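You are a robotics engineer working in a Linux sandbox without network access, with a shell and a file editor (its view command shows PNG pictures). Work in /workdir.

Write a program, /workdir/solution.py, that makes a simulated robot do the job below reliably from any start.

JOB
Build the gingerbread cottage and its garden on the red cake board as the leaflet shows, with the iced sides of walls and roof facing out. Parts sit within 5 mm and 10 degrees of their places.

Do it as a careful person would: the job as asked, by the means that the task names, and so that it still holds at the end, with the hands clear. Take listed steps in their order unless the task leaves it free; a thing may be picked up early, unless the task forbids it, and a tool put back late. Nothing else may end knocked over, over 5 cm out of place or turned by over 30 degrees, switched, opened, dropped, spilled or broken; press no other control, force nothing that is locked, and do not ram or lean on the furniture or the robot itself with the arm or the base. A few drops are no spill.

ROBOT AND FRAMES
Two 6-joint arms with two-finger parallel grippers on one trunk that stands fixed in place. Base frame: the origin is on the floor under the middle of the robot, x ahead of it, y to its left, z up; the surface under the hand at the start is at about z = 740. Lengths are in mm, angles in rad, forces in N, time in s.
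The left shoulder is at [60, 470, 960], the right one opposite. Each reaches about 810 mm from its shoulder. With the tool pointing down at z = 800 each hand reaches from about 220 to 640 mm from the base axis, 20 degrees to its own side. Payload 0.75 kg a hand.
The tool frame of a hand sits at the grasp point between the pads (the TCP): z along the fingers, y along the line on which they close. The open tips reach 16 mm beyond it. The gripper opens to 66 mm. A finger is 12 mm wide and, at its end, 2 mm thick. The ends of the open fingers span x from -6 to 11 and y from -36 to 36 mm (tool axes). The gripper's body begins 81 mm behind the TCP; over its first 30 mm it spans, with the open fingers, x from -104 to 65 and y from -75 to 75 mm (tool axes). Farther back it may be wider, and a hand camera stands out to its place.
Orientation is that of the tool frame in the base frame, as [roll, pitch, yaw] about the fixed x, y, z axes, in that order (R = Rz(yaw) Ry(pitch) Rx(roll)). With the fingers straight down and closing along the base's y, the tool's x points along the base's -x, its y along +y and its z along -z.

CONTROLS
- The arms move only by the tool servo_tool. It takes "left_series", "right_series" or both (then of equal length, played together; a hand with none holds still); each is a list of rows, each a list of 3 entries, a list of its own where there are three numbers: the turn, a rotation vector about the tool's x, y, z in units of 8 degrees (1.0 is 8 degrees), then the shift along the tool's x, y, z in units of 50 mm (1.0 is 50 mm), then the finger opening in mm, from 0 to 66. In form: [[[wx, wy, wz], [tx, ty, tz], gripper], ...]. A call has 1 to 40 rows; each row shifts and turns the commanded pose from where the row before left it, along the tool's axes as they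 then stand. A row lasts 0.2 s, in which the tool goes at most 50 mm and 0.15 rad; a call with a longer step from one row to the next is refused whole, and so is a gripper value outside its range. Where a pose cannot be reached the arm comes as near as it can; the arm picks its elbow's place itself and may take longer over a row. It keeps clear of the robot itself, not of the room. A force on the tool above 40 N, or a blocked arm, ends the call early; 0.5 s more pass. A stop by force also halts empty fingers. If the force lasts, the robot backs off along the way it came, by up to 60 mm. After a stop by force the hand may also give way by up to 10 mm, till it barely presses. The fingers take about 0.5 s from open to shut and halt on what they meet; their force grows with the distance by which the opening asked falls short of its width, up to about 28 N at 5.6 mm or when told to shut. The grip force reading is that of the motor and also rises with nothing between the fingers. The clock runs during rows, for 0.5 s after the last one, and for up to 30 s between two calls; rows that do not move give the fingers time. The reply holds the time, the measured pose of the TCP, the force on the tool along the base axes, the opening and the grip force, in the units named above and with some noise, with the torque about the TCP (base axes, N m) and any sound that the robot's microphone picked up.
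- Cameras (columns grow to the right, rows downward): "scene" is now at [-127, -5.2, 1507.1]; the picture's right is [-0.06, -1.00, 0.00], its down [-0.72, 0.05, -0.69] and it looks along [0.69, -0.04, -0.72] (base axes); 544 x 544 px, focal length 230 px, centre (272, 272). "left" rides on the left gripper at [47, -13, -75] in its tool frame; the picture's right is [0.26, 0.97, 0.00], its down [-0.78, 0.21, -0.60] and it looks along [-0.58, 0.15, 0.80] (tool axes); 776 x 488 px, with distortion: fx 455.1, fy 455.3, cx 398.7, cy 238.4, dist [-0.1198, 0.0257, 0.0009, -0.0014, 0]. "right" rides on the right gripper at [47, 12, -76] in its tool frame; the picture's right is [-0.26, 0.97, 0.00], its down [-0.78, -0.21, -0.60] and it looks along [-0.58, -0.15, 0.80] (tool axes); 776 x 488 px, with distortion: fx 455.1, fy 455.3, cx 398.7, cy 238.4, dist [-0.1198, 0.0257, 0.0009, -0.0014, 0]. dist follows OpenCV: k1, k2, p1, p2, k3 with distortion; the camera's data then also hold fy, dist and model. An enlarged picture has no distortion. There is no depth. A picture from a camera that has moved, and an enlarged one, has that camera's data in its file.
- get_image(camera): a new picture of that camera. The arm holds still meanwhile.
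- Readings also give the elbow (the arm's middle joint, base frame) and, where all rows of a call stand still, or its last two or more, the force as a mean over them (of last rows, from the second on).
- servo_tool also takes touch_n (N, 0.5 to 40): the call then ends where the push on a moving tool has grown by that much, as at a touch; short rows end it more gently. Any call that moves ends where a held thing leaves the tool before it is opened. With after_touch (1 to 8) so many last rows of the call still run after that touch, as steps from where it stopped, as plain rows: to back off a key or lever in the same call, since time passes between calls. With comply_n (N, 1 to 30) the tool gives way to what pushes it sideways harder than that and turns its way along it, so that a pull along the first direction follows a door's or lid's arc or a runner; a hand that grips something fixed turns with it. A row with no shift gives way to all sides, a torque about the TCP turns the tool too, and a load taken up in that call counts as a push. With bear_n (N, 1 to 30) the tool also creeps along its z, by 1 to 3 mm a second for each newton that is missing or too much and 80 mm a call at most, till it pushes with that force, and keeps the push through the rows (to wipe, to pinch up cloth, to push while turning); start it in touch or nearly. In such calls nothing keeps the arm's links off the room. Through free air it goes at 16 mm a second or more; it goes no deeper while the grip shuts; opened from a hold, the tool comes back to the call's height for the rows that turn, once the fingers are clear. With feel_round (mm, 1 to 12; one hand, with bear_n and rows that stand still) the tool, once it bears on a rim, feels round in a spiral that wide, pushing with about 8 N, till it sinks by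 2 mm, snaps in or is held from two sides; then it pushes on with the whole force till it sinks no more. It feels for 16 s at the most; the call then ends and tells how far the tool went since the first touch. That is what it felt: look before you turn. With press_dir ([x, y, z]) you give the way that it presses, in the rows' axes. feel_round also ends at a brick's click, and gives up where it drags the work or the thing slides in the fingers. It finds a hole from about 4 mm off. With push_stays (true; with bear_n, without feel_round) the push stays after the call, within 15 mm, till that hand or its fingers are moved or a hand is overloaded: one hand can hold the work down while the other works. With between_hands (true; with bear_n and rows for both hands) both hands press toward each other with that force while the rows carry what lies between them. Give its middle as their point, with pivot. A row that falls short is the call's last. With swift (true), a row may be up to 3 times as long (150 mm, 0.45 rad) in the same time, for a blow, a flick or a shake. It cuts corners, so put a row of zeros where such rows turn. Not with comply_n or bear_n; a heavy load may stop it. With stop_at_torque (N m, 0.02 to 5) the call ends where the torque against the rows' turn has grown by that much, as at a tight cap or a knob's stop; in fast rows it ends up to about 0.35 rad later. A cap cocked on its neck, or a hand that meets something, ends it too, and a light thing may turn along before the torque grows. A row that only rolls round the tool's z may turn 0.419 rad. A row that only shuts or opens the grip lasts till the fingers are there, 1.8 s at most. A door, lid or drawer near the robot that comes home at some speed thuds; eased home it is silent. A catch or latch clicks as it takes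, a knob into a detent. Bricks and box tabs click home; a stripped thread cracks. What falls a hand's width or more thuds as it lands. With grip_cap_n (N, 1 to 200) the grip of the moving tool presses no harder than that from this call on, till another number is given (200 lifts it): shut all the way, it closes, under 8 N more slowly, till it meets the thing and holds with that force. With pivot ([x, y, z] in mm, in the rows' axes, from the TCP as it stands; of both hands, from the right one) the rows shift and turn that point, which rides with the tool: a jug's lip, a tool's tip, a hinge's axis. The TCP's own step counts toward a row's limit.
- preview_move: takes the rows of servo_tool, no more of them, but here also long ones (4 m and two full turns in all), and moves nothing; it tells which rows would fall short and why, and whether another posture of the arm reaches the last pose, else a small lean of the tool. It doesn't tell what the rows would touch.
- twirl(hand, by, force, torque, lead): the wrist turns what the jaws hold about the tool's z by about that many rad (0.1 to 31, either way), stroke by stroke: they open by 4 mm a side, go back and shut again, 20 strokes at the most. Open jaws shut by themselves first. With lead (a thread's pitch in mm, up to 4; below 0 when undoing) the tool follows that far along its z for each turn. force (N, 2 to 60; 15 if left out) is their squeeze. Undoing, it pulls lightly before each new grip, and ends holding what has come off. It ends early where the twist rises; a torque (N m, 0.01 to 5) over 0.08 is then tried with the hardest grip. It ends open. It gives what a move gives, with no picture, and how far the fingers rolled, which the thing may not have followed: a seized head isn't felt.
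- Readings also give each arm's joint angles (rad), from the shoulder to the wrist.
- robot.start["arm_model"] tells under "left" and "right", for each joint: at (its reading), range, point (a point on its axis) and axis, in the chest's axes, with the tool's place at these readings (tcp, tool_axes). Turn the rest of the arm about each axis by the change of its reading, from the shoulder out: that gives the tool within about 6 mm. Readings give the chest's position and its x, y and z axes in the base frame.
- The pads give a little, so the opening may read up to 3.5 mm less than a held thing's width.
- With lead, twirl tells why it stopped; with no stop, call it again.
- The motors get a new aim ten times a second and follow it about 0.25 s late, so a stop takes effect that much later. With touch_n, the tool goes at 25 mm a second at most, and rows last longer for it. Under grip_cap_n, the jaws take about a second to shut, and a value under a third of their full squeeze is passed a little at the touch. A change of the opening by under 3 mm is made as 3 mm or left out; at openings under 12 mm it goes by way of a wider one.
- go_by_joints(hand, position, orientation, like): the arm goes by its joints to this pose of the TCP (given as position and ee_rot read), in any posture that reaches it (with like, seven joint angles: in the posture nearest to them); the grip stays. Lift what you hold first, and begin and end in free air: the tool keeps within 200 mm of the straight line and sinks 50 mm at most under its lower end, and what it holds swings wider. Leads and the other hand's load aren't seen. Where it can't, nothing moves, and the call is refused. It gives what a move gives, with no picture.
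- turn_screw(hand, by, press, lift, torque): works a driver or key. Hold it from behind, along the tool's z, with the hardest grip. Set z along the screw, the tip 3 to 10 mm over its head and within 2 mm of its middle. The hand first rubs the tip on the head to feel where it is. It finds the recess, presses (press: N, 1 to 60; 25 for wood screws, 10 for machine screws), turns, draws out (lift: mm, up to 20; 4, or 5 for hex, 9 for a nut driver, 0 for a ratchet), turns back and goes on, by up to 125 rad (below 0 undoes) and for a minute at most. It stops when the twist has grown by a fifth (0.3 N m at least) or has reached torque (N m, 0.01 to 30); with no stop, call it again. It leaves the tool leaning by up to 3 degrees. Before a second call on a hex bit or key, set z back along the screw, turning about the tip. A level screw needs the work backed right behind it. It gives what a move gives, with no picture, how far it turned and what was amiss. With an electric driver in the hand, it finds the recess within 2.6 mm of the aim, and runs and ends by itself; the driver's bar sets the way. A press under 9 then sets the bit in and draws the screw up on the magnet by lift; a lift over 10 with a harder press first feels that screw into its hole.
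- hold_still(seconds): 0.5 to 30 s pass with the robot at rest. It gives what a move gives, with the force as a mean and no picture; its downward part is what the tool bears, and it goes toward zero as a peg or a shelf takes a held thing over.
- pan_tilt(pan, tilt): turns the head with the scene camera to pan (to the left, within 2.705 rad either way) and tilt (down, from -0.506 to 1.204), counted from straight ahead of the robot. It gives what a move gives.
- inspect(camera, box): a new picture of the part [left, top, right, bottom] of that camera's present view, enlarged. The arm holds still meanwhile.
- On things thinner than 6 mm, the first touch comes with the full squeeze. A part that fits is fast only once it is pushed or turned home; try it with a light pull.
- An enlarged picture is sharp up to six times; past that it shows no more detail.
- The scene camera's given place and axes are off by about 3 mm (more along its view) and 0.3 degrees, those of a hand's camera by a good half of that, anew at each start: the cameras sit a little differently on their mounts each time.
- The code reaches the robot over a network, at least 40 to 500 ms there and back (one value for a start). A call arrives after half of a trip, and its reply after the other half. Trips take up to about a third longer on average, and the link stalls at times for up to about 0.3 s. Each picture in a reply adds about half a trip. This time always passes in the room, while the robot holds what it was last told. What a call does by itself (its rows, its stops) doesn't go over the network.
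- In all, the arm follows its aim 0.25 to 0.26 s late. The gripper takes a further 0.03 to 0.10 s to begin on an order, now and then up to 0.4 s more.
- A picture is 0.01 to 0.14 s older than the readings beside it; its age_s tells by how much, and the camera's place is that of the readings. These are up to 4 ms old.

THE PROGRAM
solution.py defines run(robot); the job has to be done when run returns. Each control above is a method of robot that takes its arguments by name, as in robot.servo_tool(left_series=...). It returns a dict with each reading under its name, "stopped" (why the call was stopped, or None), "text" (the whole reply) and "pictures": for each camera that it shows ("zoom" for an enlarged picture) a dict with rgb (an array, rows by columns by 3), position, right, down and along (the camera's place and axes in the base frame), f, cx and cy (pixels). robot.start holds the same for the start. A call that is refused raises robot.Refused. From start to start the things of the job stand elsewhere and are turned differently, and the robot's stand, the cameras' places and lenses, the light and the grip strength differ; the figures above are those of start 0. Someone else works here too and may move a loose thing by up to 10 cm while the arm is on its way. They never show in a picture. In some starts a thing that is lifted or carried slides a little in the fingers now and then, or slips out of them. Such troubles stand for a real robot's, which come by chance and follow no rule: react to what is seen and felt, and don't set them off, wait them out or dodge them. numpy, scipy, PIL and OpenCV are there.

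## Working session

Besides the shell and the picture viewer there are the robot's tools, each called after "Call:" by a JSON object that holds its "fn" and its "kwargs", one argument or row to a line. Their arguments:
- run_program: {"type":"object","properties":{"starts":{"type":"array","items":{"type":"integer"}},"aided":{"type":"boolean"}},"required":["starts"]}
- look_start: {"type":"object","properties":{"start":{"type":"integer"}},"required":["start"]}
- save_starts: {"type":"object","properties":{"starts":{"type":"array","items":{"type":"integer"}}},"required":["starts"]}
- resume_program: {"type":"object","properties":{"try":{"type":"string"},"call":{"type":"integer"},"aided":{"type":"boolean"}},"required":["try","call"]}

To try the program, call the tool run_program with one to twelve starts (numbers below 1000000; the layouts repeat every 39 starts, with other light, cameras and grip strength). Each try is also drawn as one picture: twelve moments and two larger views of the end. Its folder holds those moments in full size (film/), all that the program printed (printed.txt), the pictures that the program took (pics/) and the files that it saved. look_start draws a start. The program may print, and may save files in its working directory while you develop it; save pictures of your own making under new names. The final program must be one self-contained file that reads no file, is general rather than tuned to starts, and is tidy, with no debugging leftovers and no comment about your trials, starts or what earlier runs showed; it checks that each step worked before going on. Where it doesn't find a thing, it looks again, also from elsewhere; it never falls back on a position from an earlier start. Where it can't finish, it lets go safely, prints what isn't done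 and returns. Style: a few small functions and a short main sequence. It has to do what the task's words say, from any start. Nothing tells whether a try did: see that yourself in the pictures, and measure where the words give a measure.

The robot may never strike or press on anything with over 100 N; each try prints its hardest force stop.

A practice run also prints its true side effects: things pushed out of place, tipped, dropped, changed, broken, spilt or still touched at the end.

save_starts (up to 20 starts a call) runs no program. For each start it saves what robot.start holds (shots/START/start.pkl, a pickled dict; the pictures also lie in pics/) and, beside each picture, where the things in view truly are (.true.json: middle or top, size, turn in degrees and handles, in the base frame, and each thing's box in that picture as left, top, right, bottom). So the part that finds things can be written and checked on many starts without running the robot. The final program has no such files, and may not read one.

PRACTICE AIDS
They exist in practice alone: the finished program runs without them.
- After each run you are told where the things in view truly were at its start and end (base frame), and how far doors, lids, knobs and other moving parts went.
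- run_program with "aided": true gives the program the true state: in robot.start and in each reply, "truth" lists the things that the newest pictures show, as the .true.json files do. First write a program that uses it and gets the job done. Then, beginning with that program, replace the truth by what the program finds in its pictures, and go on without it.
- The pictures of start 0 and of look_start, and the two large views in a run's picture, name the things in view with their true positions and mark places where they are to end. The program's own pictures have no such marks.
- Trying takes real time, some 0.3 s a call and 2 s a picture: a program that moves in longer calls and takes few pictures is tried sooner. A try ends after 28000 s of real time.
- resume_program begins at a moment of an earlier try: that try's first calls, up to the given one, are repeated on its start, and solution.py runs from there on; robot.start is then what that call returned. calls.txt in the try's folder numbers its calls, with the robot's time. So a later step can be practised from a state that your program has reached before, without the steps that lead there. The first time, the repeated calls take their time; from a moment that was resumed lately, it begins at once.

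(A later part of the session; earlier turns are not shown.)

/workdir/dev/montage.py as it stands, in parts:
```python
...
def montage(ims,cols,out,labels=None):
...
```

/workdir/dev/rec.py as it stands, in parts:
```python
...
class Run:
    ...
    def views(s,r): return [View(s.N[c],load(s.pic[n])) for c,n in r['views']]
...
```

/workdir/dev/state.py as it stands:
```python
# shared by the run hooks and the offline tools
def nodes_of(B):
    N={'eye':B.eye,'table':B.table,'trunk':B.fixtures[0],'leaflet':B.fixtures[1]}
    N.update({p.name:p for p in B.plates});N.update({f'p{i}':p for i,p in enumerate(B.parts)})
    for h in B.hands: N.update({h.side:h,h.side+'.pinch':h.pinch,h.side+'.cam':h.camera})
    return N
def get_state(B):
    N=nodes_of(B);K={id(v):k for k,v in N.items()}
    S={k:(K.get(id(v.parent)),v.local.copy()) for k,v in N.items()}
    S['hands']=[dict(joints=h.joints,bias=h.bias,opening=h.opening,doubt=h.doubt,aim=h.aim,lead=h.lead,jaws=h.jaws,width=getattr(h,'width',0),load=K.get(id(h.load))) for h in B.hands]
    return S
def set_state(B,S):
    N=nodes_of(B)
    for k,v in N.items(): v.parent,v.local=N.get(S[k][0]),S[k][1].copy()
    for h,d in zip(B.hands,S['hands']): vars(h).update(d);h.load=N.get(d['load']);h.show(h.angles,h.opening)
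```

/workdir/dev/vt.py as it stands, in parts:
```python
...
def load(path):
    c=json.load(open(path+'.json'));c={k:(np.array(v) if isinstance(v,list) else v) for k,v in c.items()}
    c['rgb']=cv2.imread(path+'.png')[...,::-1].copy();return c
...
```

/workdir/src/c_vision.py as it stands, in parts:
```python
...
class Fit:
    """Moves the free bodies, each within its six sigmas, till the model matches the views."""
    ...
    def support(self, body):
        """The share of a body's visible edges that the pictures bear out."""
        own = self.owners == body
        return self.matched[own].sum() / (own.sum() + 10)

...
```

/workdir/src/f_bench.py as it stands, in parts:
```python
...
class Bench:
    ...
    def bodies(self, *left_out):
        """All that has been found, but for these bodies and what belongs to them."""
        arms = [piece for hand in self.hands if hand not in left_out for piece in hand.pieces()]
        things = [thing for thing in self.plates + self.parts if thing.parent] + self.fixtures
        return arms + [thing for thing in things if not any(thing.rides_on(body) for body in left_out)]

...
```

View /workdir/start0/pics/000_scene.png

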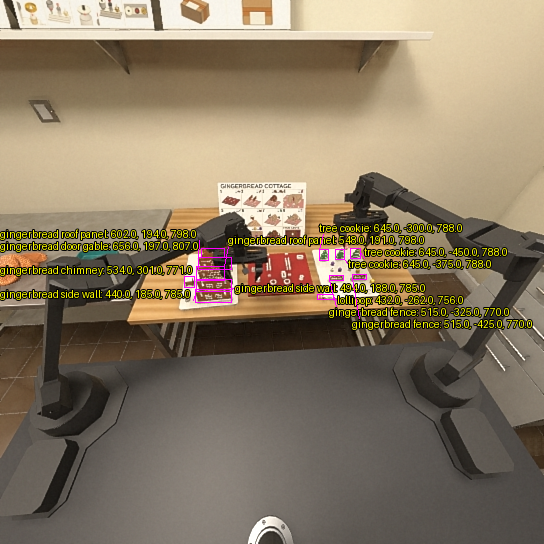

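```bash
cd /workdir && ls runs runs/012_start21 shots | head -80; grep -E '=====|plan|SETBACK|!!' runs/012_start21/dev.log | cut -c1-170; cat dev/layouts.py; cat shots/21/pics/*scene.true.json | head -c 1500
```

```text
runs:
003_start0
004_start28
005_start28
006_start28
007_start12
007_start20
007_start21
007_start27
007_start38
007_start9
008_start12
008_start13
008_start24
008_start28
009_start12
009_start24
009_start28
010_start28
011_start12
011_start13
011_start19
011_start27
011_start9
012_start17
012_start21
012_start28

runs/012_start21:
calls.txt
dev.log
dev.pkl
film
film.png
pics
printed.txt
solution.py
start.pkl

shots:
0
1
10
11
12
13
14
15
16
17
18
19
2
20
21
22
23
24
25
26
27
28
29
3
30
31
32
33
34
35
36
37
38
4
5
6
7
8
9
[15 26s] plan side wall left cost 0.5 pad [-8.4  0.  52.2] w 6   cpu 1.7
[33 52s] plan side wall left cost 0.0 pad [-9.4  0.  52.6] w 6   cpu 0.0
[60 88s] ===== 0 side wall True 62s [-0.1 -1.1 -1.2 -1.3  0.3  0.2]
[61 88s] plan side wall left cost 0.6 pad [-8.4  0.  52.2] w 6   cpu 1.6
[76 115s] plan side wall left cost 0.0 pad [-7.9  0.2 51.4] w 6   cpu 0.0
[109 155s] ===== 1 side wall True 68s [-0.3 -0.4 -0.3 -0.5 -0.1 -0.2]
[110 155s] plan door gable left cost 0.7 pad [-9.4  0.  83.3] w 6   cpu 2.0
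[130 190s] plan door gable left cost 0.0 pad [-9.   0.2 82.3] w 6   cpu 0.0
[170 236s] ===== 2 door gable True 80s [ 1.  -0.9  0.2 -0.1  0.3 -0.2]
[171 236s] plan window gable left cost 1.0 pad [-9.4  0.  83.3] w 6   cpu 1.7
[191 270s] plan window gable left cost 0.2 pad [-9.6  0.7 82.9] w 6   cpu 0.0
[228 322s] ===== 3 window gable True 87s [-0.9 -0.5  0.1 -0.  -0.2  0.2]
[229 322s] plan door left cost 1.9 pad [ 7.2 -0.  28.3] w 6   cpu 1.3
[249 354s] plan door left cost 0.3 pad [-6.9  0.6 26.1] w 6   cpu 0.0
[302 420s] ===== 4 door True 98s [ 0.6  1.   0.   4.9 -2.6  0.4]
[303 420s] plan roof panel left cost 3.2 pad [60.   0.  67.3] w 6   cpu 1.0
[322 457s] plan roof panel left cost 0.3 pad [58.2 -0.7 66. ] w 6   cpu 0.0
[352 500s] SETBACK ease_in the roof panel has caught on its way in
[352 500s] SETBACK the roof panel has caught on its way in
[354 500s] plan roof panel left cost 0.5 pad [56.9 -1.1 66.3] w 6   cpu 0.0
[381 534s] ===== 5 roof panel True 113s [-0.   0.6 -2.2 -0.3 -0.1  0.9]
[382 534s] plan roof panel left cost 3.3 pad [-60.    0.   67.3] w 6   cpu 1.4
[398 565s] plan roof panel left cost 0.2 pad [-60.3  -0.4  66.2] w 6   cpu 0.0
[399 571s] !! ['stopped in row 21 (left hand): the held thing left the tool; the commanded pose is now the measured one']
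[399 571s] SETBACK ease_in stopped in row 21 (left hand): the held thing left the tool; the commanded pose is now the measured one
[399 571s] SETBACK stopped in row 21 (left hand): the held thing left the tool; the commanded pose is now the measured one
[401 571s] SETBACK the roof panel is not where it was thought to be
[403 571s] SETBACK the roof panel is not where it was thought to be
[405 571s] SETBACK the roof panel is not where it was thought to be
[407 571s] SETBACK the roof panel is not where it was thought to be
[409 571s] SETBACK the roof panel is not where it was thought to be
[411 571s] SETBACK the roof panel is not where it was thought to be
[413 571s] SETBACK the roof panel is not where it was thought to be
[415 571s] SETBACK the roof panel is not where it was thought to be
[417 571s] SETBACK the roof panel is not where it was thought to be
[419 571s] SETBACK the roof panel is not where it was thought to be
[419 571s] ===== 6 roof panel False 38s [-38.6 368.4  61.1 -87.5  43.9 127. ]
import sys;sys.path.insert(0,'/workdir/dev')
from lib import *
np.set_printoptions(precision=2,suppress=True,linewidth=200)
use(globals(),'abcdefg')
class R:
    def __init__(s,n): s.start=pickle.load(open(f'/workdir/shots/{n}/start.pkl','rb'))
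out={}
B=Bench(R(0));sh=B.board.shape
for n in range(39):
    st=R(n).start;tr=json.load(open(f'/workdir/shots/{n}/pics/000_scene.true.json'))['things']
    w=min((t for t in tr if 'wall' in t['name']),key=lambda t:t['centre'][0]);t=sorted([t for t in tr if 'tree' in t['name']],key=lambda t:t['centre'][1])
    rack=shift(*w['centre'][:2],752)@turn(Z,w['yaw'])@inv(RACK_SLOTS[0])
    f=sorted([t for t in tr if 'fence' in t['name']],key=lambda t:t['centre'][1])[-1]
    tray=shift(*f['centre'][:2],752)@turn(Z,f['yaw'])@inv(TRAY_FENCES[0])
    mid=(rack[:3,3]+tray[:3,3])/2+[10,0,0]
    cam=Body('c',local=camera_pose(st['pictures']['scene']));v=View(cam,st['pictures']['scene'])
    b=Body('b',sh,None,shift(*mid));H=[Hand(R(n),h) for h in('left','right')]
    pic=dict(st['pictures']['scene']);pic['rgb']=cv2.resize(pic['rgb'],None,fx=3,fy=3,interpolation=cv2.INTER_CUBIC)
    for k in('f','cx','cy'): pic[k]*=3
    Fit([View(cam,pic)],[b]+H[0].pieces()+H[1].pieces(),{b:[8,8,.01,.01,.01,.01]})
    out[n]=dict(board=b.local,rack=rack,tray=tray,truth=tr)
    print(n,b.local[:2,3].round(),rack[:2,3].round(),w['yaw']+90,tray[:2,3].round(),f['yaw']+90,len(t))
pickle.dump(out,open('/workdir/dev/layouts.pkl','wb'))
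{"time_s": 0.0, "things": [{"name": "gingerbread side wall", "centre": [294.0, 338.0, 785.0], "size": [130.0, 6.0, 66.0], "yaw": -94.0, "tilt": 0, "foot_top_z": [752.0, 818.0], "box": [166, 252, 211, 272]}, {"name": "gingerbread side wall", "centre": [348.0, 334.0, 785.0], "size": [130.0, 6.0, 66.0], "yaw": -94.0, "tilt": 0, "foot_top_z": [752.0, 818.0], "box": [173, 239, 216, 258]}, {"name": "gingerbread door gable", "centre": [509.0, 324.0, 807.0], "size": [130.0, 6.0, 111.0], "yaw": -94.0, "tilt": 0, "foot_top_z": [752.0, 863.0], "box": [193, 196, 231, 222]}, {"name": "gingerbread window gable", "centre": [563.0, 320.0, 807.0], "size": [130.0, 6.0, 111.0], "yaw": -94.0, "tilt": 0, "foot_top_z": [752.0, 863.0], "box": [198, 187, 235, 211]}, {"name": "sugar door", "centre": [326.0, 446.0, 773.0], "size": [24.0, 6.0, 42.0], "yaw": -4.0, "tilt": 0, "foot_top_z": [752.0, 794.0], "box": [157, 247, 164, 258]}, {"name": "gingerbread roof panel", "centre": [402.0, 331.0, 798.0], "size": [130.0, 6.0, 92.0], "yaw": -94.0, "tilt": 0, "foot_top_z": [752.0, 844.0], "box": [178, 221, 221, 244]}, {"name": "gingerbread roof panel", "centre": [456.0, 327.0, 798.0], "size": [130.0, 6.0, 92.0], "yaw": -94.0, "tilt": 0, "foot_top_z": [752.0, 844.0], "box": [184, 209, 226, 232]}, {"name": "gingerbread chimney", "centre": [379.0, 446.0, 771.0], "size": [32.0, 26.0, 38.0], "yaw": 176.0, "tilt": 0, "foot_top_z": [752.0, 790.0], "box": [160, 233, 173, 248]}, {"name": "tree cookie", "centre": [495.0
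```

```bash
cd /workdir && for s in 21 17; do echo == $s; tail -c 900 runs/012_start$s/printed.txt; done; grep -n -B12 -A3 'left the tool' runs/012_start17/dev.log | cut -c1-260 | head -50; sed -n '392,401p' runs/012_start21/calls.txt | cut -c1-200
```

```text
== 21
Trying again: the roof panel has caught on its way in.
Trying again: stopped in row 21 (left hand): the held thing left the tool; the commanded pose is now the measured one.
Trying again: the roof panel is not where it was thought to be.
Trying again: the roof panel is not where it was thought to be.
Trying again: the roof panel is not where it was thought to be.
Trying again: the roof panel is not where it was thought to be.
Trying again: the roof panel is not where it was thought to be.
Trying again: the roof panel is not where it was thought to be.
Trying again: the roof panel is not where it was thought to be.
Trying again: the roof panel is not where it was thought to be.
Trying again: the roof panel is not where it was thought to be.
Trying again: the roof panel is not where it was thought to be.
Not done: the roof panel.
== 17
Trying again: stopped in row 9 (left hand): the held thing left the tool; the commanded pose is now the measured one.
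Trying again: the side wall is not where it was thought to be.
Trying again: the side wall is not where it was thought to be.
Trying again: the side wall is not where it was thought to be.
Trying again: the side wall is not where it was thought to be.
Trying again: the side wall is not where it was thought to be.
Trying again: the side wall is not where it was thought to be.
Trying again: the side wall is not where it was thought to be.
Trying again: the side wall is not where it was thought to be.
Trying again: the side wall is not where it was thought to be.
Trying again: the side wall is not where it was thought to be.
Trying again: the side wall is not where it was thought to be.
Not done: the side wall.
51-[66 100s] plan side wall left cost 4.5 pad [27.3  0.  57.1] w 6 -> pad [-8.4  0.  57.1]  cpu 1.6
52-[67 111s]    travel right to [ 300. -470. 1010.] z [ -0.  -0. -10.] left [ 0.6  3.2  2.5  1.2 -1.1  0.8] q [-0. -4. 21.  0. 14. -0.] bias [ 1.1 -0.2  0.3 -1.4 -0.7  0.5] cpu 0.5
53-[67 111s] pick_up side wall
54-[69 122s]    travel left to [340.4 120.  865.4] z [ 0.  5. -9.] left [ 4.4  3.8 -2.1  0.1 -0.3  0.5] q [10.  7. 12. -3. 16. -6.] bias [ 0.7  0.4 -0.9 -2.4  1.7  0.3] cpu 0.3
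55-[71 122s]    fit side wall sup 0.62 agr 0.72 0.65 w1 cpu 0.2 moved [ 0.5  0.2 -0.7  0.  -0.1 -0.1] left [2.6 3.7 1.3 0.9 0.6 0. ] est-true [-3.4  1.9 -0.7] tilt 0
56-[72 125s]    steer left [ -5.8   9.3 -28.4  -1.   -0.4  -0.6] left [ 1.  -3.4  3.1 -0.3 -0.3 -0.3] calls 1
57-[75 129s]    home left left [ 0.1 -0.5 -0.5  0.7 -0.5 -0.4] calls 4
58-[77 129s]    fit side wall sup 0.65 agr 0.71 0.66 w1 cpu 0.2 moved [-0.2  0.   0.4 -0.3  0.  -0.2] left [-0.3  0.9 -0.3 -0.   0.1 -0. ] est-true [-3.5  1.9 -0.3] tilt 0
59-[78 132s]    steer left [  0.6  11.  -17.5  -1.    0.4   0.2] left [-0.3 -1.5  0.7 -0.1 -0.4 -0.2] calls 1
60-[82 136s]    home left left [ 0.3 -0.4  0.8 -0.4  0.3 -0.1] calls 5
61-[84 136s]    fit side wall sup 0.69 agr 0.69 0.58 w1 cpu 0.2 moved [ 0.   0.1 -0.1  0.2 -0.1  0.1] left [-0.1  0.   0.  -0.1 -0.   0.1] est-true [-3.5  1.9 -0.4] tilt 0
62-[85 139s]    shut left 4.3
63:[86 142s] !! ['stopped in row 9 (left hand): the held thing left the tool; the commanded pose is now the measured one']
64:[86 142s] SETBACK pick_up stopped in row 9 (left hand): the held thing left the tool; the commanded pose is now the measured one
65:[86 142s] SETBACK stopped in row 9 (left hand): the held thing left the tool; the commanded pose is now the measured one
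66-[88 142s]    fit side wall sup 0.57 agr 0.67 0.55 w3 cpu 0.6 moved [ -1.5  -5.5 -33.5  -5.7   2.1  -0.1] left [-0.2 -0.2 -1.   0.3 -0.2 -0.1] left.pinch [-17.2  -0.5  24.7   1.8  -6.1   0.9] est-true [-4.9  1.2  2.4] tilt 6
67-[88 142s] plan side wall left cost 3.5 pad [28.  -0.5 87.2] w 6 -> pad [-8.4  0.  57.1]  cpu 1.0
68-[88 142s] hand_over side wall
392 558.3 s servo_tool
393 558.5 s inspect
394 558.9 s inspect
395 561.9 s servo_tool
396 564.6 s servo_tool
397 564.8 s inspect
398 565.1 s inspect
399 571.3 s servo_tool
400 571.5 s inspect
401 571.8 s inspect
```

```bash
cd /workdir && grep -n -A22 '^\[382 ' runs/012_start21/dev.log | cut -c1-260 | head -40; python - <<'E'
import pickle,numpy as np
L=pickle.load(open('dev/layouts.pkl','rb'))
for n in range(39):
    b=L[n]['board'][:2,3];t=L[n]['tray']
    o=[]
    for th in L[n]['truth']:
        if 'lolli' in th['name'] or 'gum' in th['name'] or ('chim' in th['name']):
            P=L[n]['rack'] if 'chim' in th['name'] else t
            c=np.linalg.inv(P)@np.r_[th['centre'],1]
            o.append(f"{th['name'].split()[-1][:2]}({c[0]:.0f},{c[1]:.0f},{c[2]:.0f},t{th['tilt']})")
    print(n,b.round(),' '.join(o))
E
```

```text
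295:[382 534s]    fit roof panel sup 0.70 agr 0.67 w1 cpu 0.1 moved [ 1.   0.3 -0.3 -0.  -0.4 -0. ]  est-true [-3.5  3.4 -0.1] tilt 0
296:[382 534s] plan roof panel left cost 3.3 pad [-60.    0.   67.3] w 6   cpu 1.4
297-[383 542s]    travel right to [ 300. -470. 1010.] z [ -0.  -0. -10.] left [ 3.2  2.   1.   0.9 -0.2  1. ] q [-0. -4. 21. -0. 14. -1.] bias [-0.1 -1.1  1.9  1.8 -1.9  1.7] cpu 0.2
298-[383 542s] pick_up roof panel
299-[384 550s]    travel left to [459.7 449.7 850.1] z [-0. -9. -5.] left [ -5.7 -10.5   4.2  -0.8   0.8   0.4] q [-4.  6. 17. 10. 15.  6.] bias [ 1.6 -0.9  2.1 -2.3 -1.8  3.1] cpu 0.5
300-[386 550s]    fit roof panel sup 0.76 agr 0.73 0.62 w1 cpu 0.2 moved [ 0.3  0.2 -0.2  0.1 -0.   0. ] left [-1.7  7.2  0.3  1.3 -2.4 -0.6] est-true [-3.2  3.5 -0.4] tilt 0
301-[387 553s]    steer left [  6.1 -25.  -21.2  -0.4   1.6   0.3] left [ 0.3  0.6 -1.3 -0.1  0.2  0. ] calls 1
302-[388 554s]    home left left [ 0.4 -0.3 -0.7 -0.4  0.2  0. ] calls 2
303-[390 554s]    fit roof panel sup 0.74 agr 0.77 0.63 w1 cpu 0.2 moved [ 0.2  0.2 -0.2  0.4 -0.3  0.5] left [-0.3  1.6 -0.3 -0.3 -0.3  0.1] est-true [-3.   3.7 -0.6] tilt 0
304-[391 557s]    steer left [ -1.6 -20.3  -9.6   1.1  -0.2   0.3] left [-0.2  0.1  1.8 -0.5 -0.1  0. ] calls 1
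305-[392 558s]    home left left [-0.1  0.  -0.5  0.3 -0.2 -0.2] calls 2
306-[394 558s]    fit roof panel sup 0.72 agr 0.76 0.62 w1 cpu 0.2 moved [ 0.2  0.1 -0.4  0.1 -0.1  0.1] left [ 0.1 -0.5 -0.5 -0.   0.3  0.1] est-true [-2.8  3.8 -0.9] tilt 0
307-[395 562s]    shut left 5.0
308-[396 565s]    steer left [ 0.  0. 45. -0. -0.  0.] left [-0.1  0.5 -1.6  0.3  0.1  0.2] calls 1
309-[398 565s]    fit roof panel sup 0.82 agr 0.70 0.67 w1 cpu 0.2 moved [ 0.4 -0.4  3.  -0.9  0.2 -0.4] left [ 0.5  0.2  1.   0.1 -0.   0.2] left.pinch [ 1.1 -0.4 -0.4 -0.6  1.   0.2] est-true [-3.4  2.4  0.1] tilt 0
310-[398 565s] plan roof panel left cost 0.2 pad [-60.3  -0.4  66.2] w 6   cpu 0.0
311-[398 565s] ease_in roof panel left site
312-[399 571s] !! ['stopped in row 21 (left hand): the held thing left the tool; the commanded pose is now the measured one']
313-[399 571s] SETBACK ease_in stopped in row 21 (left hand): the held thing left the tool; the commanded pose is now the measured one
314-[399 571s] SETBACK stopped in row 21 (left hand): the held thing left the tool; the commanded pose is now the measured one
315-[401 571s]    fit roof panel sup 0.11 agr 0.42 0.67 w1 cpu 0.5 moved [ 1.  -3.4 -1.8 -0.5  1.   0.1] left [ 2.9 -2.5  0.2 -0.7  0.2  0.5] left.pinch [ 1.  -0.1  1.8 -0.3  0.7  0.4] est-true [ 56.6 -47.3 129.4] tilt 0
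316-[401 571s] SETBACK the roof panel is not where it was thought to be
317-[403 571s]    fit roof panel sup 0.12 agr 0.44 0.67 w1 cpu 0.5 moved [ 0.8 -0.4 -1.2 -0.   0.1 -0.9] left [ 0.5 -0.4 -0.8  0.  -0.  -0.1] left.pinch [-0.2 -0.1  0.5  0.2  0.1  0.9] est-true [ 57.4 -47.7 128.2] tilt 0
318-[403 571s] SETBACK the roof panel is not where it was thought to be
0 [589. -83.] ch(-35,91,19,t0) lo(-143,113,4,t104) lo(145,-34,7,t81) gu(39,39,10,t0) gu(-2,16,10,t0)
1 [543. -86.] ch(-34,89,19,t0) lo(-47,132,-4,t81) lo(-153,-41,2,t100) gu(36,76,10,t0)
2 [495. -81.] ch(-36,91,19,t0) lo(35,74,7,t81) lo(27,1,7,t81) gu(-103,56,10,t0)
3 [483. -89.] ch(-155,82,19,t0) lo(-26,86,7,t81) lo(-147,-5,5,t106) gu(-91,108,10,t0)
4 [484. -82.] ch(-35,89,19,t0) lo(-96,48,7,t81) lo(129,-80,7,t79) gu(-54,109,10,t0)
5 [579. -40.] ch(-36,91,19,t0) gu(-99,-50,10,t0) gu(-98,-91,10,t0)
6 [ 488. -138.] ch(-35,90,19,t0) lo(15,44,7,t81) lo(128,-39,7,t81) gu(0,99,10,t0)
7 [535. -37.] ch(-35,90,19,t0) lo(25,119,19,t0) lo(14,10,7,t81) gu(-104,81,10,t0)
8 [531.  20.] ch(-35,89,19,t0) lo(38,36,7,t81) lo(-116,-30,8,t84) gu(-126,75,10,t0)
9 [434.  66.] ch(-35,90,19,t0) lo(12,79,7,t81) lo(153,13,19,t0) gu(-36,104,10,t0)
10 [592.  70.] ch(-35,89,19,t0) lo(-1,119,2,t99) lo(37,-33,7,t81) gu(-105,49,10,t0)
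11 [ 433. -134.] ch(-36,91,19,t0) lo(-153,16,2,t101) lo(130,-72,7,t81) gu(38,63,10,t0)
12 [439.  15.] ch(-34,90,19,t0) lo(-19,103,7,t81) lo(117,-94,7,t81) gu(10,31,10,t0)
13 [431. -74.] ch(-35,90,19,t0) lo(36,79,7,t81) lo(-28,-54,7,t81) gu(-44,-103,10,t0)
14 [578. -31.] ch(-35,89,19,t0) lo(-67,113,5,t73) lo(-80,-125,1,t96) gu(35,82,10,t0) gu(-29,-87,10,t0)
15 [490. -84.] ch(-35,91,19,t0) lo(-76,118,2,t67) lo(105,-74,7,t81) gu(-149,66,10,t0)
16 [ 433. -137.] ch(-35,90,19,t0) lo(-6,65,7,t81) lo(-30,-111,7,t81) gu(42,41,10,t0)
17 [433. -83.] ch(-36,90,19,t0) lo(-62,114,5,t74) lo(112,15,7,t81) gu(-32,36,10,t0)
18 [ 439. -139.] ch(-35,91,19,t0) lo(24,92,7,t81) lo(-9,11,7,t81) gu(-89,80,10,t0)
19 [485. -39.] ch(-35,89,19,t0) lo(-131,67,7,t80) lo(-134,-93,7,t79) gu(-34,76,10,t0)
20 [484.  65.] ch(-34,89,19,t0) lo(-27,84,7,t81) lo(-140,-67,7,t81) gu(-75,115,10,t0)
21 [433.  68.] ch(-58,94,19,t0) lo(27,61,7,t81) lo(103,10,7,t81) gu(-165,137,-3,t92)
22 [484. -86.] ch(-35,90,19,t0) lo(-138,109,5,t110) lo(-71,-108,7,t114) gu(-35,49,10,t0)
23 [540. -88.] ch(-35,90,19,t0) lo(26,94,7,t81) lo(-55,-102,7,t81) gu(-104,71,10,t0)
24 [479. -30.] ch(-35,91,19,t0) lo(-0,50,31,t0) lo(121,-95,7,t81) gu(-89,91,10,t0)
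25 [ 537. -139.] ch(-35,90,19,t0) lo(-132,90,9,t85) lo(-30,-51,7,t81) gu(-26,126,-3,t92)
26 [535.  17.] ch(-35,90,19,t0) lo(14,90,7,t81) lo(121,-99,6,t78) gu(-103,133,-3,t92)
27 [484.  59.] ch(-35,91,19,t0) lo(-42,117,2,t67) lo(30,-44,7,t81) gu(-4,100,10,t0)
28 [434.  16.] ch(-35,90,19,t0) lo(-147,120,-5,t81) lo(108,-27,7,t81) gu(38,110,10,t0)
29 [542. -40.] ch(-34,90,19,t0) lo(-88,41,8,t81) lo(24,-72,7,t81) gu(-19,132,-2,t153)
30 [536. -88.] ch(-35,90,19,t0) lo(-22,118,19,t0) lo(44,-19,7,t81) gu(-92,107,10,t0)
31 [ 482. -138.] ch(-35,90,19,t0) lo(35,64,7,t81) lo(120,-21,7,t81) gu(36,25,10,t0)
32 [536.  11.] ch(-35,90,19,t0) lo(-32,88,7,t81) lo(16,-19,7,t81) gu(39,83,10,t0)
33 [481. -75.] ch(-56,91,19,t0) lo(43,74,7,t81) lo(-63,-102,7,t81) gu(-144,112,10,t0)
34 [582. -80.] ch(-35,91,19,t0) lo(20,121,1,t98) lo(-81,-119,2,t100) gu(-144,166,-3,t92) gu(121,0,10,t0)
35 [430. -81.] ch(-35,89,19,t0) lo(-20,78,7,t81) lo(17,-77,7,t81) gu(-91,101,10,t0)
36 [ 434. -130.] ch(-34,89,19,t0) lo(-31,112,5,t74) lo(130,14,7,t81) gu(-74,102,10,t0)
37 [432. -82.] ch(-35,90,19,t0) lo(-87,103,6,t77) lo(-3,-53,7,t81) gu(19,94,10,t0)
38 [437.  73.] ch(-35,90,19,t0) lo(-5,130,-5,t81) lo(5,-73,7,t81) gu(-20,62,10,t0)
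```

```bash
cd /workdir && cat > tmp/m1.py <<'E'
import sys;sys.path.insert(0,'/workdir/dev')
from rec import *
ims=[];labs=[]
for run in ('012_start17','012_start21','012_start28','011_start9','011_start19','011_start27'):
    R=Run(run);r=[f for f in R.fits if f['subject']=='tray'][0]
    v=R.views(r)[0];ims.append(v.rgb[...,::-1].copy());labs.append(run)
    print(run,[ (t['name'],t['centre'],t['tilt']) for t in r['truth'] if 'gum' in t['name'] or 'loll' in t['name']])
montage(ims,3,'/workdir/tmp/a.png',labs)
E
python tmp/m1.py
```

```text
012_start17 [('lollipop', [363.0, -261.0, 757.0], 74), ('lollipop', [537.0, -360.0, 759.0], 81), ('gumdrop', [393.0, -339.0, 762.0], 0)]
012_start21 [('lollipop', [452.0, -164.0, 759.0], 81), ('lollipop', [528.0, -215.0, 759.0], 81), ('gumdrop', [260.0, -88.0, 749.0], 92)]
012_start28 [('lollipop', [278.0, -155.0, 747.0], 81), ('lollipop', [533.0, -302.0, 759.0], 81), ('gumdrop', [463.0, -165.0, 762.0], 0)]
011_start9 [('lollipop', [437.0, -146.0, 759.0], 81), ('lollipop', [578.0, -212.0, 771.0], 0), ('gumdrop', [389.0, -121.0, 762.0], 0)]
011_start19 [('lollipop', [326.0, -257.0, 759.0], 80), ('lollipop', [323.0, -417.0, 759.0], 79), ('gumdrop', [423.0, -248.0, 762.0], 0)]
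011_start27 [('lollipop', [422.0, -118.0, 754.0], 67), ('lollipop', [500.0, -277.0, 759.0], 81), ('gumdrop', [461.0, -134.0, 762.0], 0)]
```

View /workdir/tmp/a.png

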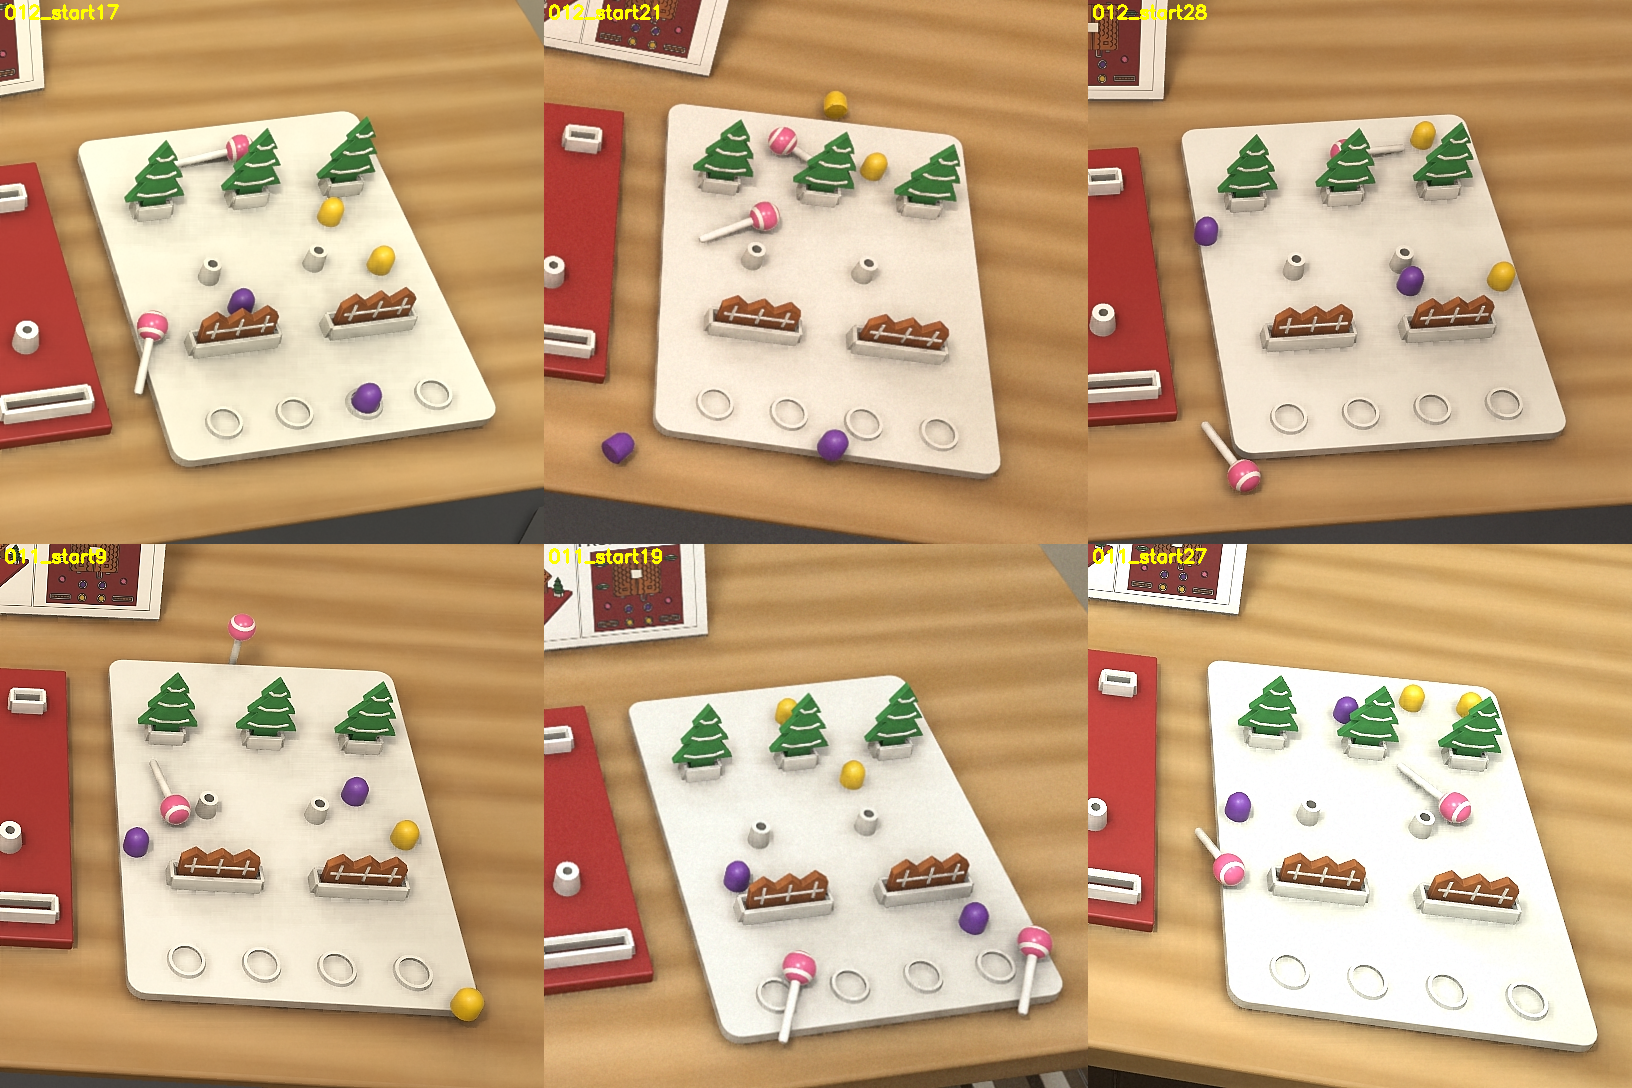

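```bash
cd /workdir && grep -n -E 'door|SETBACK' runs/012_start28/dev.log | grep -v gable | cut -c1-200 | sed -n '1,34p'
```

```text
83:[106 150s] SETBACK ease_in the side wall has caught on its way in
84:[106 150s] SETBACK the side wall has caught on its way in
217:[276 354s]    fit door sup 0.91 agr 0.69 w1 cpu 0.1 moved [-0.2  0.   0.  -0.2 -0.6  1.5]  est-true [-2.8  0.8  0.2] tilt 0
218:[276 354s] plan door left cost 1.9 pad [ 7.2 -0.  28.3] w 6   cpu 1.5
220:[277 363s] pick_up door
222:[281 372s]    fit door sup 0.68 agr 0.70 0.80 w1 cpu 0.2 moved [ 0.3  0.4  0.5  2.7 -1.6  0. ] left [-0.2 -1.5  1.7 -0.9  0.5  0.4] est-true [-2.5  1.2  0.8] tilt 0
225:[288 379s]    fit door sup 0.70 agr 0.68 0.62 w1 cpu 0.2 moved [-1.  -1.   1.  -1.1 -0.4 -0.1] left [-0.1 -0.5 -0.2 -0.4  0.4 -0.1] est-true [-3.5  0.2  1.8] tilt 0
228:[292 382s]    fit door sup 0.58 agr 0.68 0.54 w1 cpu 0.2 moved [ 0.3  0.1 -0.3  0.1  0.3  0.7] left [-0.6 -0.6  0.3 -0.5  0.2  0.4] est-true [-3.2  0.3  1.4] tilt 0
231:[296 387s]    fit door sup 0.58 agr 0.67 0.72 w1 cpu 0.2 moved [ 3.2  3.2 -2.2  1.4  1.8 -0.3] left [ 2.4  2.5 -3.2  0.6 -0.5 -0.8] left.pinch [-0.7  0.3 -1.  -0.7  2.3 -0.7] est-true [-0.8  1.9 -
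232:[296 387s] plan door left cost 0.4 pad [-6.3  0.3 27.5] w 6   cpu 0.0
233:[296 387s] ease_in door left site
236:[303 407s]    fit door sup 0.45 agr 0.86 0.54 0.40 w3 cpu 1.1 moved [-0.7 -1.5 -4.2  1.9  1.3  0.5] right [4.8 1.3 2.6 0.2 0.4 0. ] left [-1.  -2.6 -1.   1.2 -1.6  1.4] left.pinch [-0.6 -0.2  3.2 
240:[311 415s]    fit door sup 0.49 agr 0.87 0.54 0.39 w3 cpu 1.1 moved [-0.8  0.5  0.5  2.  -0.3  1.8] right [-1.7 -0.3  1.1 -0.  -0.2 -0.1] left [-1.2  0.4 -0.1 -0.1 -0.9  0.4] left.pinch [ 0.3  0.4
244:[316 419s]    fit door sup 0.38 agr 0.83 0.53 0.36 w1 cpu 1.1 moved [ 0.3  0.4  0.3 -0.1  0.5  0.3] right [ 0.2 -0.2 -0.3  0.   0.  -0. ] left [ 0.4  0.3 -0.1 -0.2  0.   0.3] left.pinch [ 0.1 -0.1
247:[320 423s]    fit door sup 0.30 agr 0.80 0.51 0.35 w4 cpu 1.1 moved [ 0.2  2.2 -1.7  2.6 -0.6  1.2] right [ 0.9  0.5 -0.1  0.   0.   0. ] left [ 0.7  0.8 -3.3  0.3 -0.  -0.3] left.pinch [-0.1 -0.8
248:[320 423s] SETBACK ease_in the door is not where it was thought to be
249:[320 423s] SETBACK the door is not where it was thought to be
250:[322 423s]    fit door sup 0.25 agr 0.81 0.35 w1 cpu 0.7 moved [ 0.1  0.1 -2.3  0.3 -0.1 -0.3] left [ 0.1  0.2 -3.   0.   0.1 -0. ] left.pinch [ 0.1  0.1 -0.7  0.2  0.2  0.3] est-true [-1.5  1.5  
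251:[322 423s] SETBACK the door is not where it was thought to be
252:[324 423s]    fit door sup 0.24 agr 0.81 0.33 w1 cpu 0.7 moved [-0.3 -0.1 -0.1  0.1  0.3 -0.1] left [-0.3 -0.1 -0.1 -0.   0.   0. ] left.pinch [ 0.   0.   0.   0.1 -0.3  0.2] est-true [-2.8  1.4  
253:[324 423s] SETBACK the door is not where it was thought to be
254:[326 423s]    fit door sup 0.30 agr 0.81 0.35 w4 cpu 0.7 moved [-0.4  0.6  8.3 -2.8 -3.4  0. ] left [-0.2 -0.1 -0.  -0.  -0.1 -0. ] left.pinch [ 1.5 -0.8 -7.8 -2.7  3.4 -0.7] est-true [-3.3  2.  1
255:[326 423s] SETBACK the door is not where it was thought to be
256:[328 423s]    fit door sup 0.30 agr 0.82 0.34 w1 cpu 0.7 moved [ 0.4  0.1  0.7 -0.1 -2.1  0. ] left [-0.1 -0.   0.1  0.   0.  -0. ] left.pinch [ 0.3 -0.1 -0.3 -0.1  2.1  0. ] est-true [-2.9  2.1 1
257:[328 423s] SETBACK the door is not where it was thought to be
258:[330 423s]    fit door sup 0.30 agr 0.82 0.34 w1 cpu 0.7 moved [ 0.1  0.1  0.3 -0.1 -1.3  0.1] left [ 0.  0.  0. -0.  0.  0.] left.pinch [-0.  -0.1 -0.1 -0.1  1.3 -0.1] est-true [-2.8  2.2 12.3] t
259:[330 423s] SETBACK the door is not where it was thought to be
260:[332 423s]    fit door sup 0.29 agr 0.84 0.34 w1 cpu 0.7 moved [ 0.2 -0.   0.2  0.1 -0.8 -0. ] left [-0. -0. -0. -0.  0. -0.] left.pinch [ 0.1 -0.  -0.1  0.1  0.8  0.1] est-true [-2.6  2.2 12.5] t
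261:[332 423s] SETBACK the door is not where it was thought to be
262:[334 423s]    fit door sup 0.28 agr 0.83 0.34 w1 cpu 0.7 moved [ 0.   0.1  0.2  0.1 -1.  -0. ] left [-0.   0.1  0.2  0.   0.   0. ] left.pinch [-0.1 -0.   0.1  0.   1.   0.1] est-true [-2.6  2.2 1
263:[334 423s] SETBACK the door is not where it was thought to be
264:[336 423s]    fit door sup 0.28 agr 0.85 0.33 w1 cpu 0.7 moved [ 0.3  0.1 -0.  -0.  -0.5  0.1] left [ 0.3  0.1 -0.1 -0.  -0.   0. ] left.pinch [-0.  -0.  -0.  -0.   0.5 -0. ] est-true [-2.2  2.3 1
265:[336 423s] SETBACK the door is not where it was thought to be
266:[338 423s]    fit door sup 0.27 agr 0.86 0.35 w1 cpu 0.7 moved [-0.1 -0.1  0.   0.  -0.8  0. ] left [-0.2 -0.1 -0.   0.   0.   0. ] left.pinch [-0.   0.   0.1  0.1  0.8  0. ] est-true [-2.4  2.2 1
```

```bash
cd /workdir && python dev/rec.py 012_start28 raw 3 0.8 303 320 && cp tmp/a.png tmp/b.png && python dev/rec.py 012_start28 post 3 0.8 303 320
```

```text
(no output)
```

View /workdir/tmp/b.png

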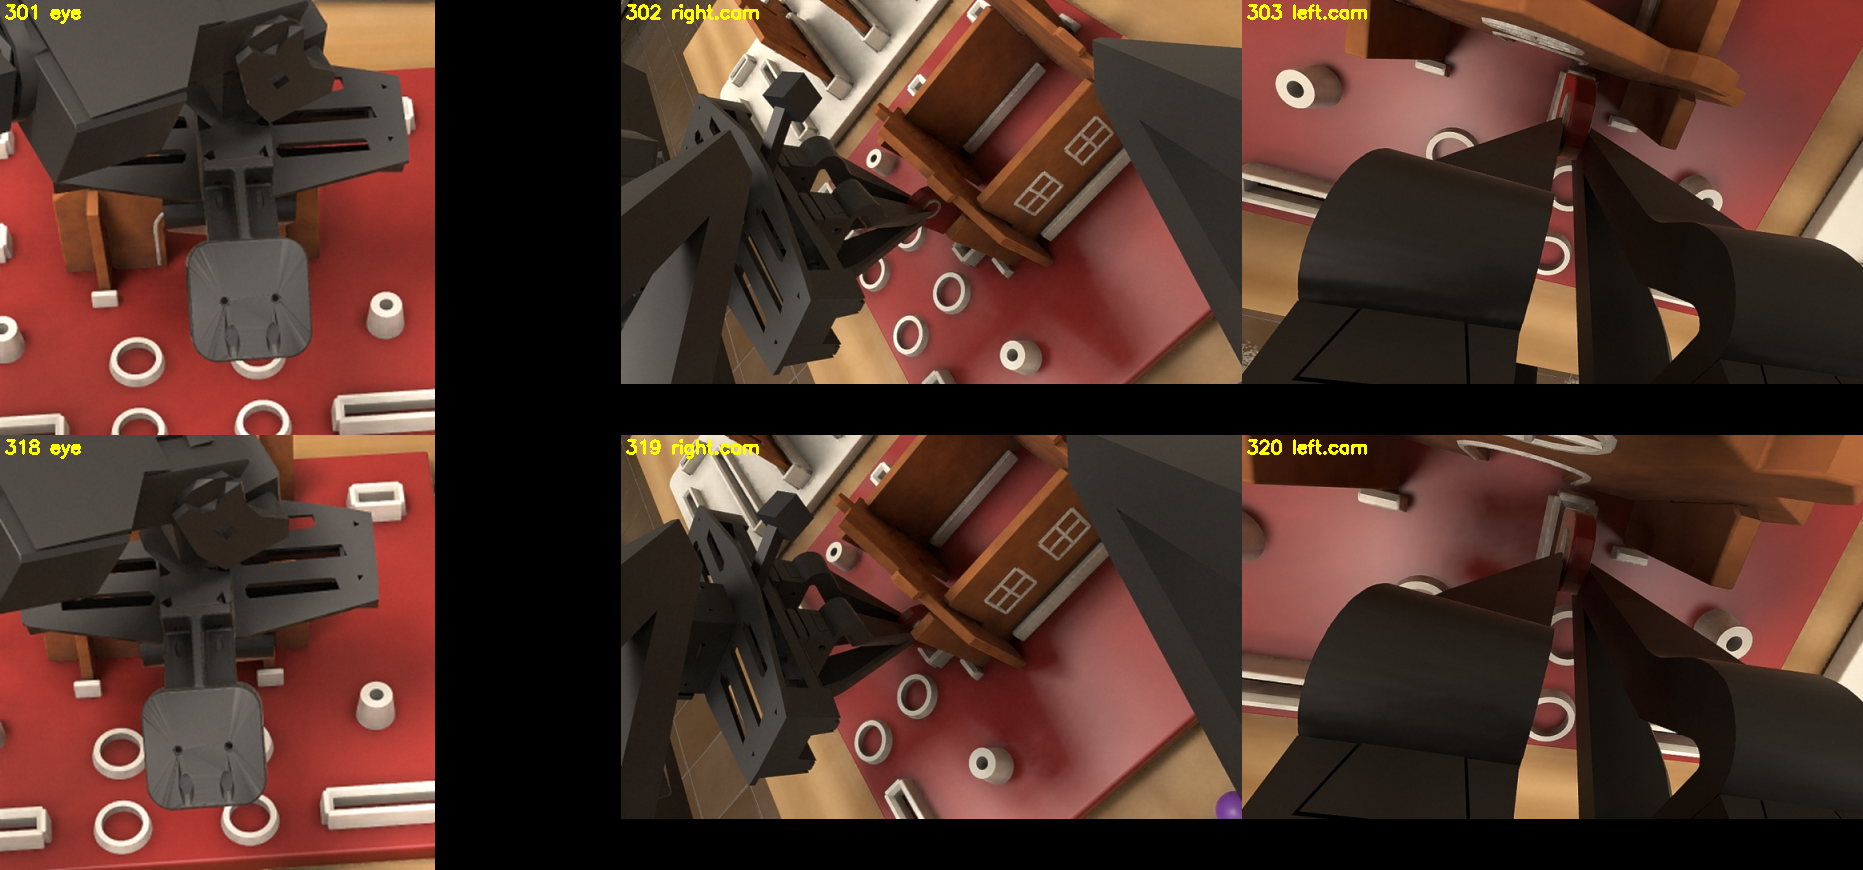

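View /workdir/tmp/a.png

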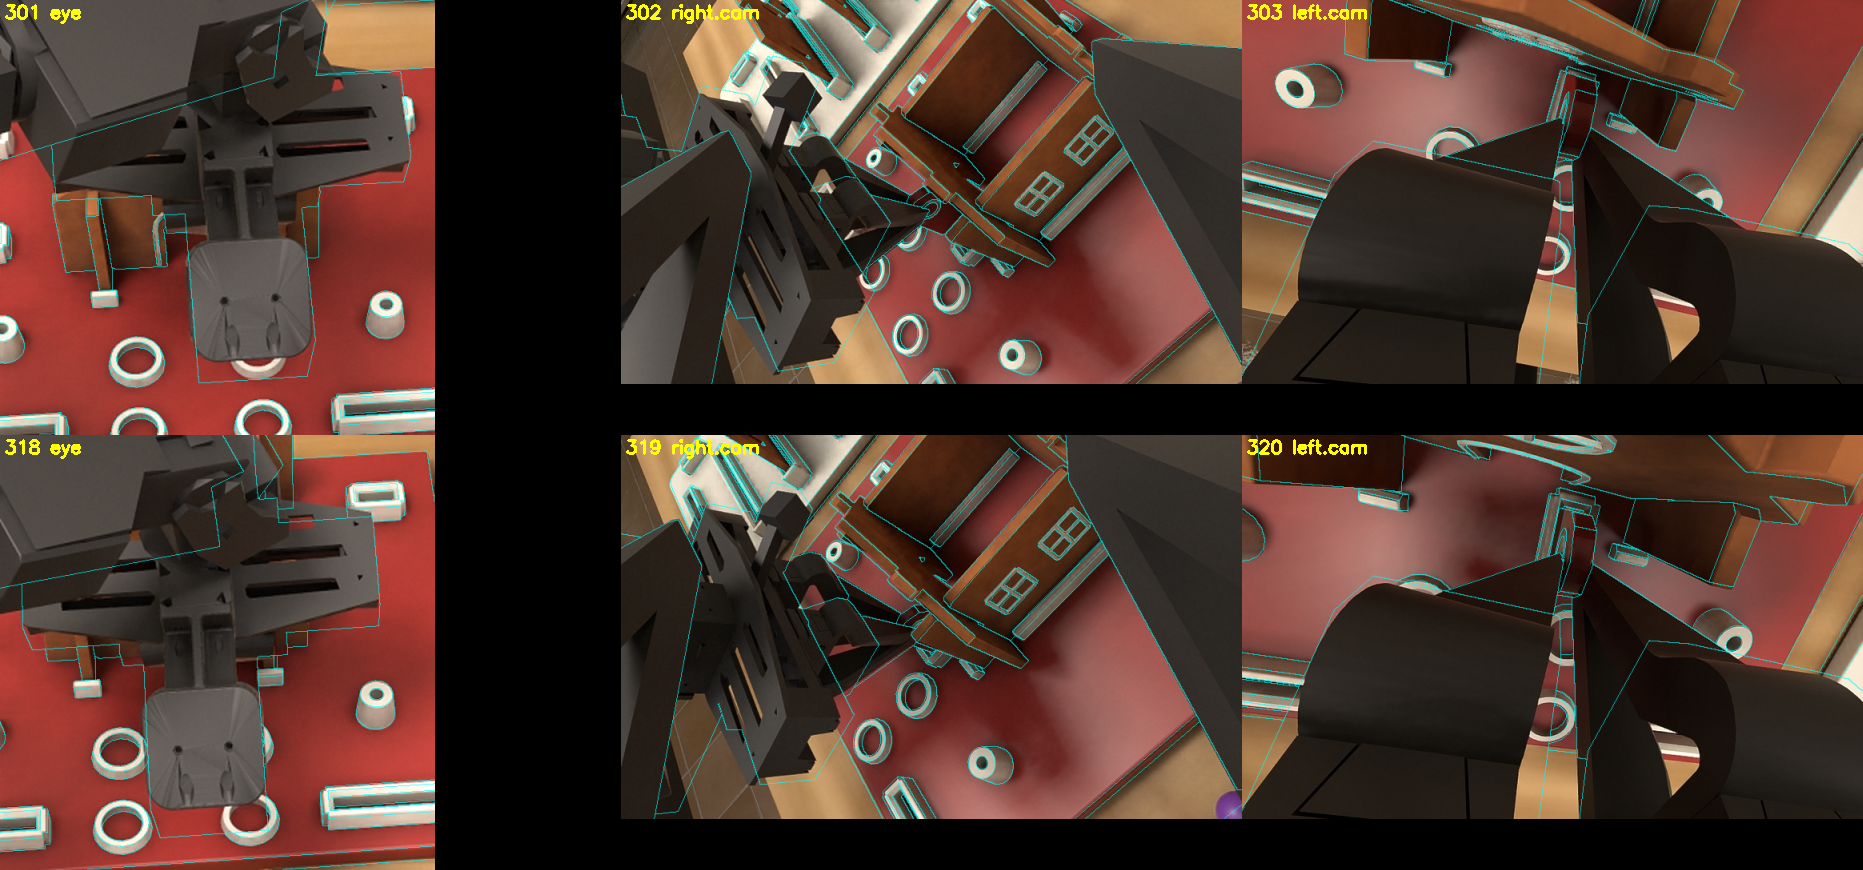

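```bash
cd /workdir && cat > tmp/m2.py <<'E'
import sys;sys.path.insert(0,'/workdir/dev')
from rec import *
for run in ('012_start28','012_start21'):
    R=Run(run);F=[f for f in R.fits if f['subject']=='p4'][:9]
    door=R.N['p4'];base=door.shape.colours.copy()
    for col in ((215,55,48),(160,35,30),(135,25,20),(110,22,18)):
        door.shape.colours=np.where(base[:,1:2]<100,np.float32(col),base)
        o=[]
        for r in F:
            set_state(R.B,r['post']);V=R.views(r);f=Fit(V,R.B.bodies(),{R.N[k]:np.array(v)*.5 for k,v in r['sought'].items()},rough=());o.append(f.support(door))
        print(run,col,np.round(np.array(o)*100))
E
python tmp/m2.py; grep -h ' fit ' runs/012_start*/dev.log runs/011*/dev.log | python -c "
import sys,re,numpy as np
A=[]
for l in sys.stdin:
    m=re.search(r'sup ([\d.]+) agr ([\d. ]+) w(\d)',l)
    if m and float(m[1])>.3: A.append((float(m[1]),min(map(float,m[2].split())),int(m[3])))
A=np.array(A);print(len(A));print(np.histogram(A[:,1],np.arange(.2,.85,.05))[0]);print(np.histogram(A[A[:,2]>1,1],np.arange(.2,.85,.05))[0]);print(np.histogram(A[:,0],np.arange(.2,.85,.05))[0])"
```

```text
012_start28 (215, 55, 48) [92. 71. 62. 58. 60. 43. 47. 39. 26.]
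012_start28 (160, 35, 30) [92. 72. 66. 62. 59. 48. 35. 28. 28.]
012_start28 (135, 25, 20) [89. 70. 67. 61. 54. 50. 39. 35. 30.]
012_start28 (110, 22, 18) [89. 67. 68. 60. 55. 48. 39. 31. 31.]
012_start21 (215, 55, 48) [92. 88. 61. 56. 58. 57. 40. 34. 28.]
012_start21 (160, 35, 30) [90. 88. 61. 54. 54. 57. 38. 43. 31.]
012_start21 (135, 25, 20) [85. 83. 63. 51. 51. 54. 36. 41. 35.]
012_start21 (110, 22, 18) [85. 81. 60. 50. 52. 53. 41. 37. 33.]
254
[ 0  1  0 11  8 19 43 33 41 30 14 11]
[0 1 0 5 3 1 5 2 2 2 0 1]
[ 0  0  6  6  8 15 27 37 37 40 33  7]
```

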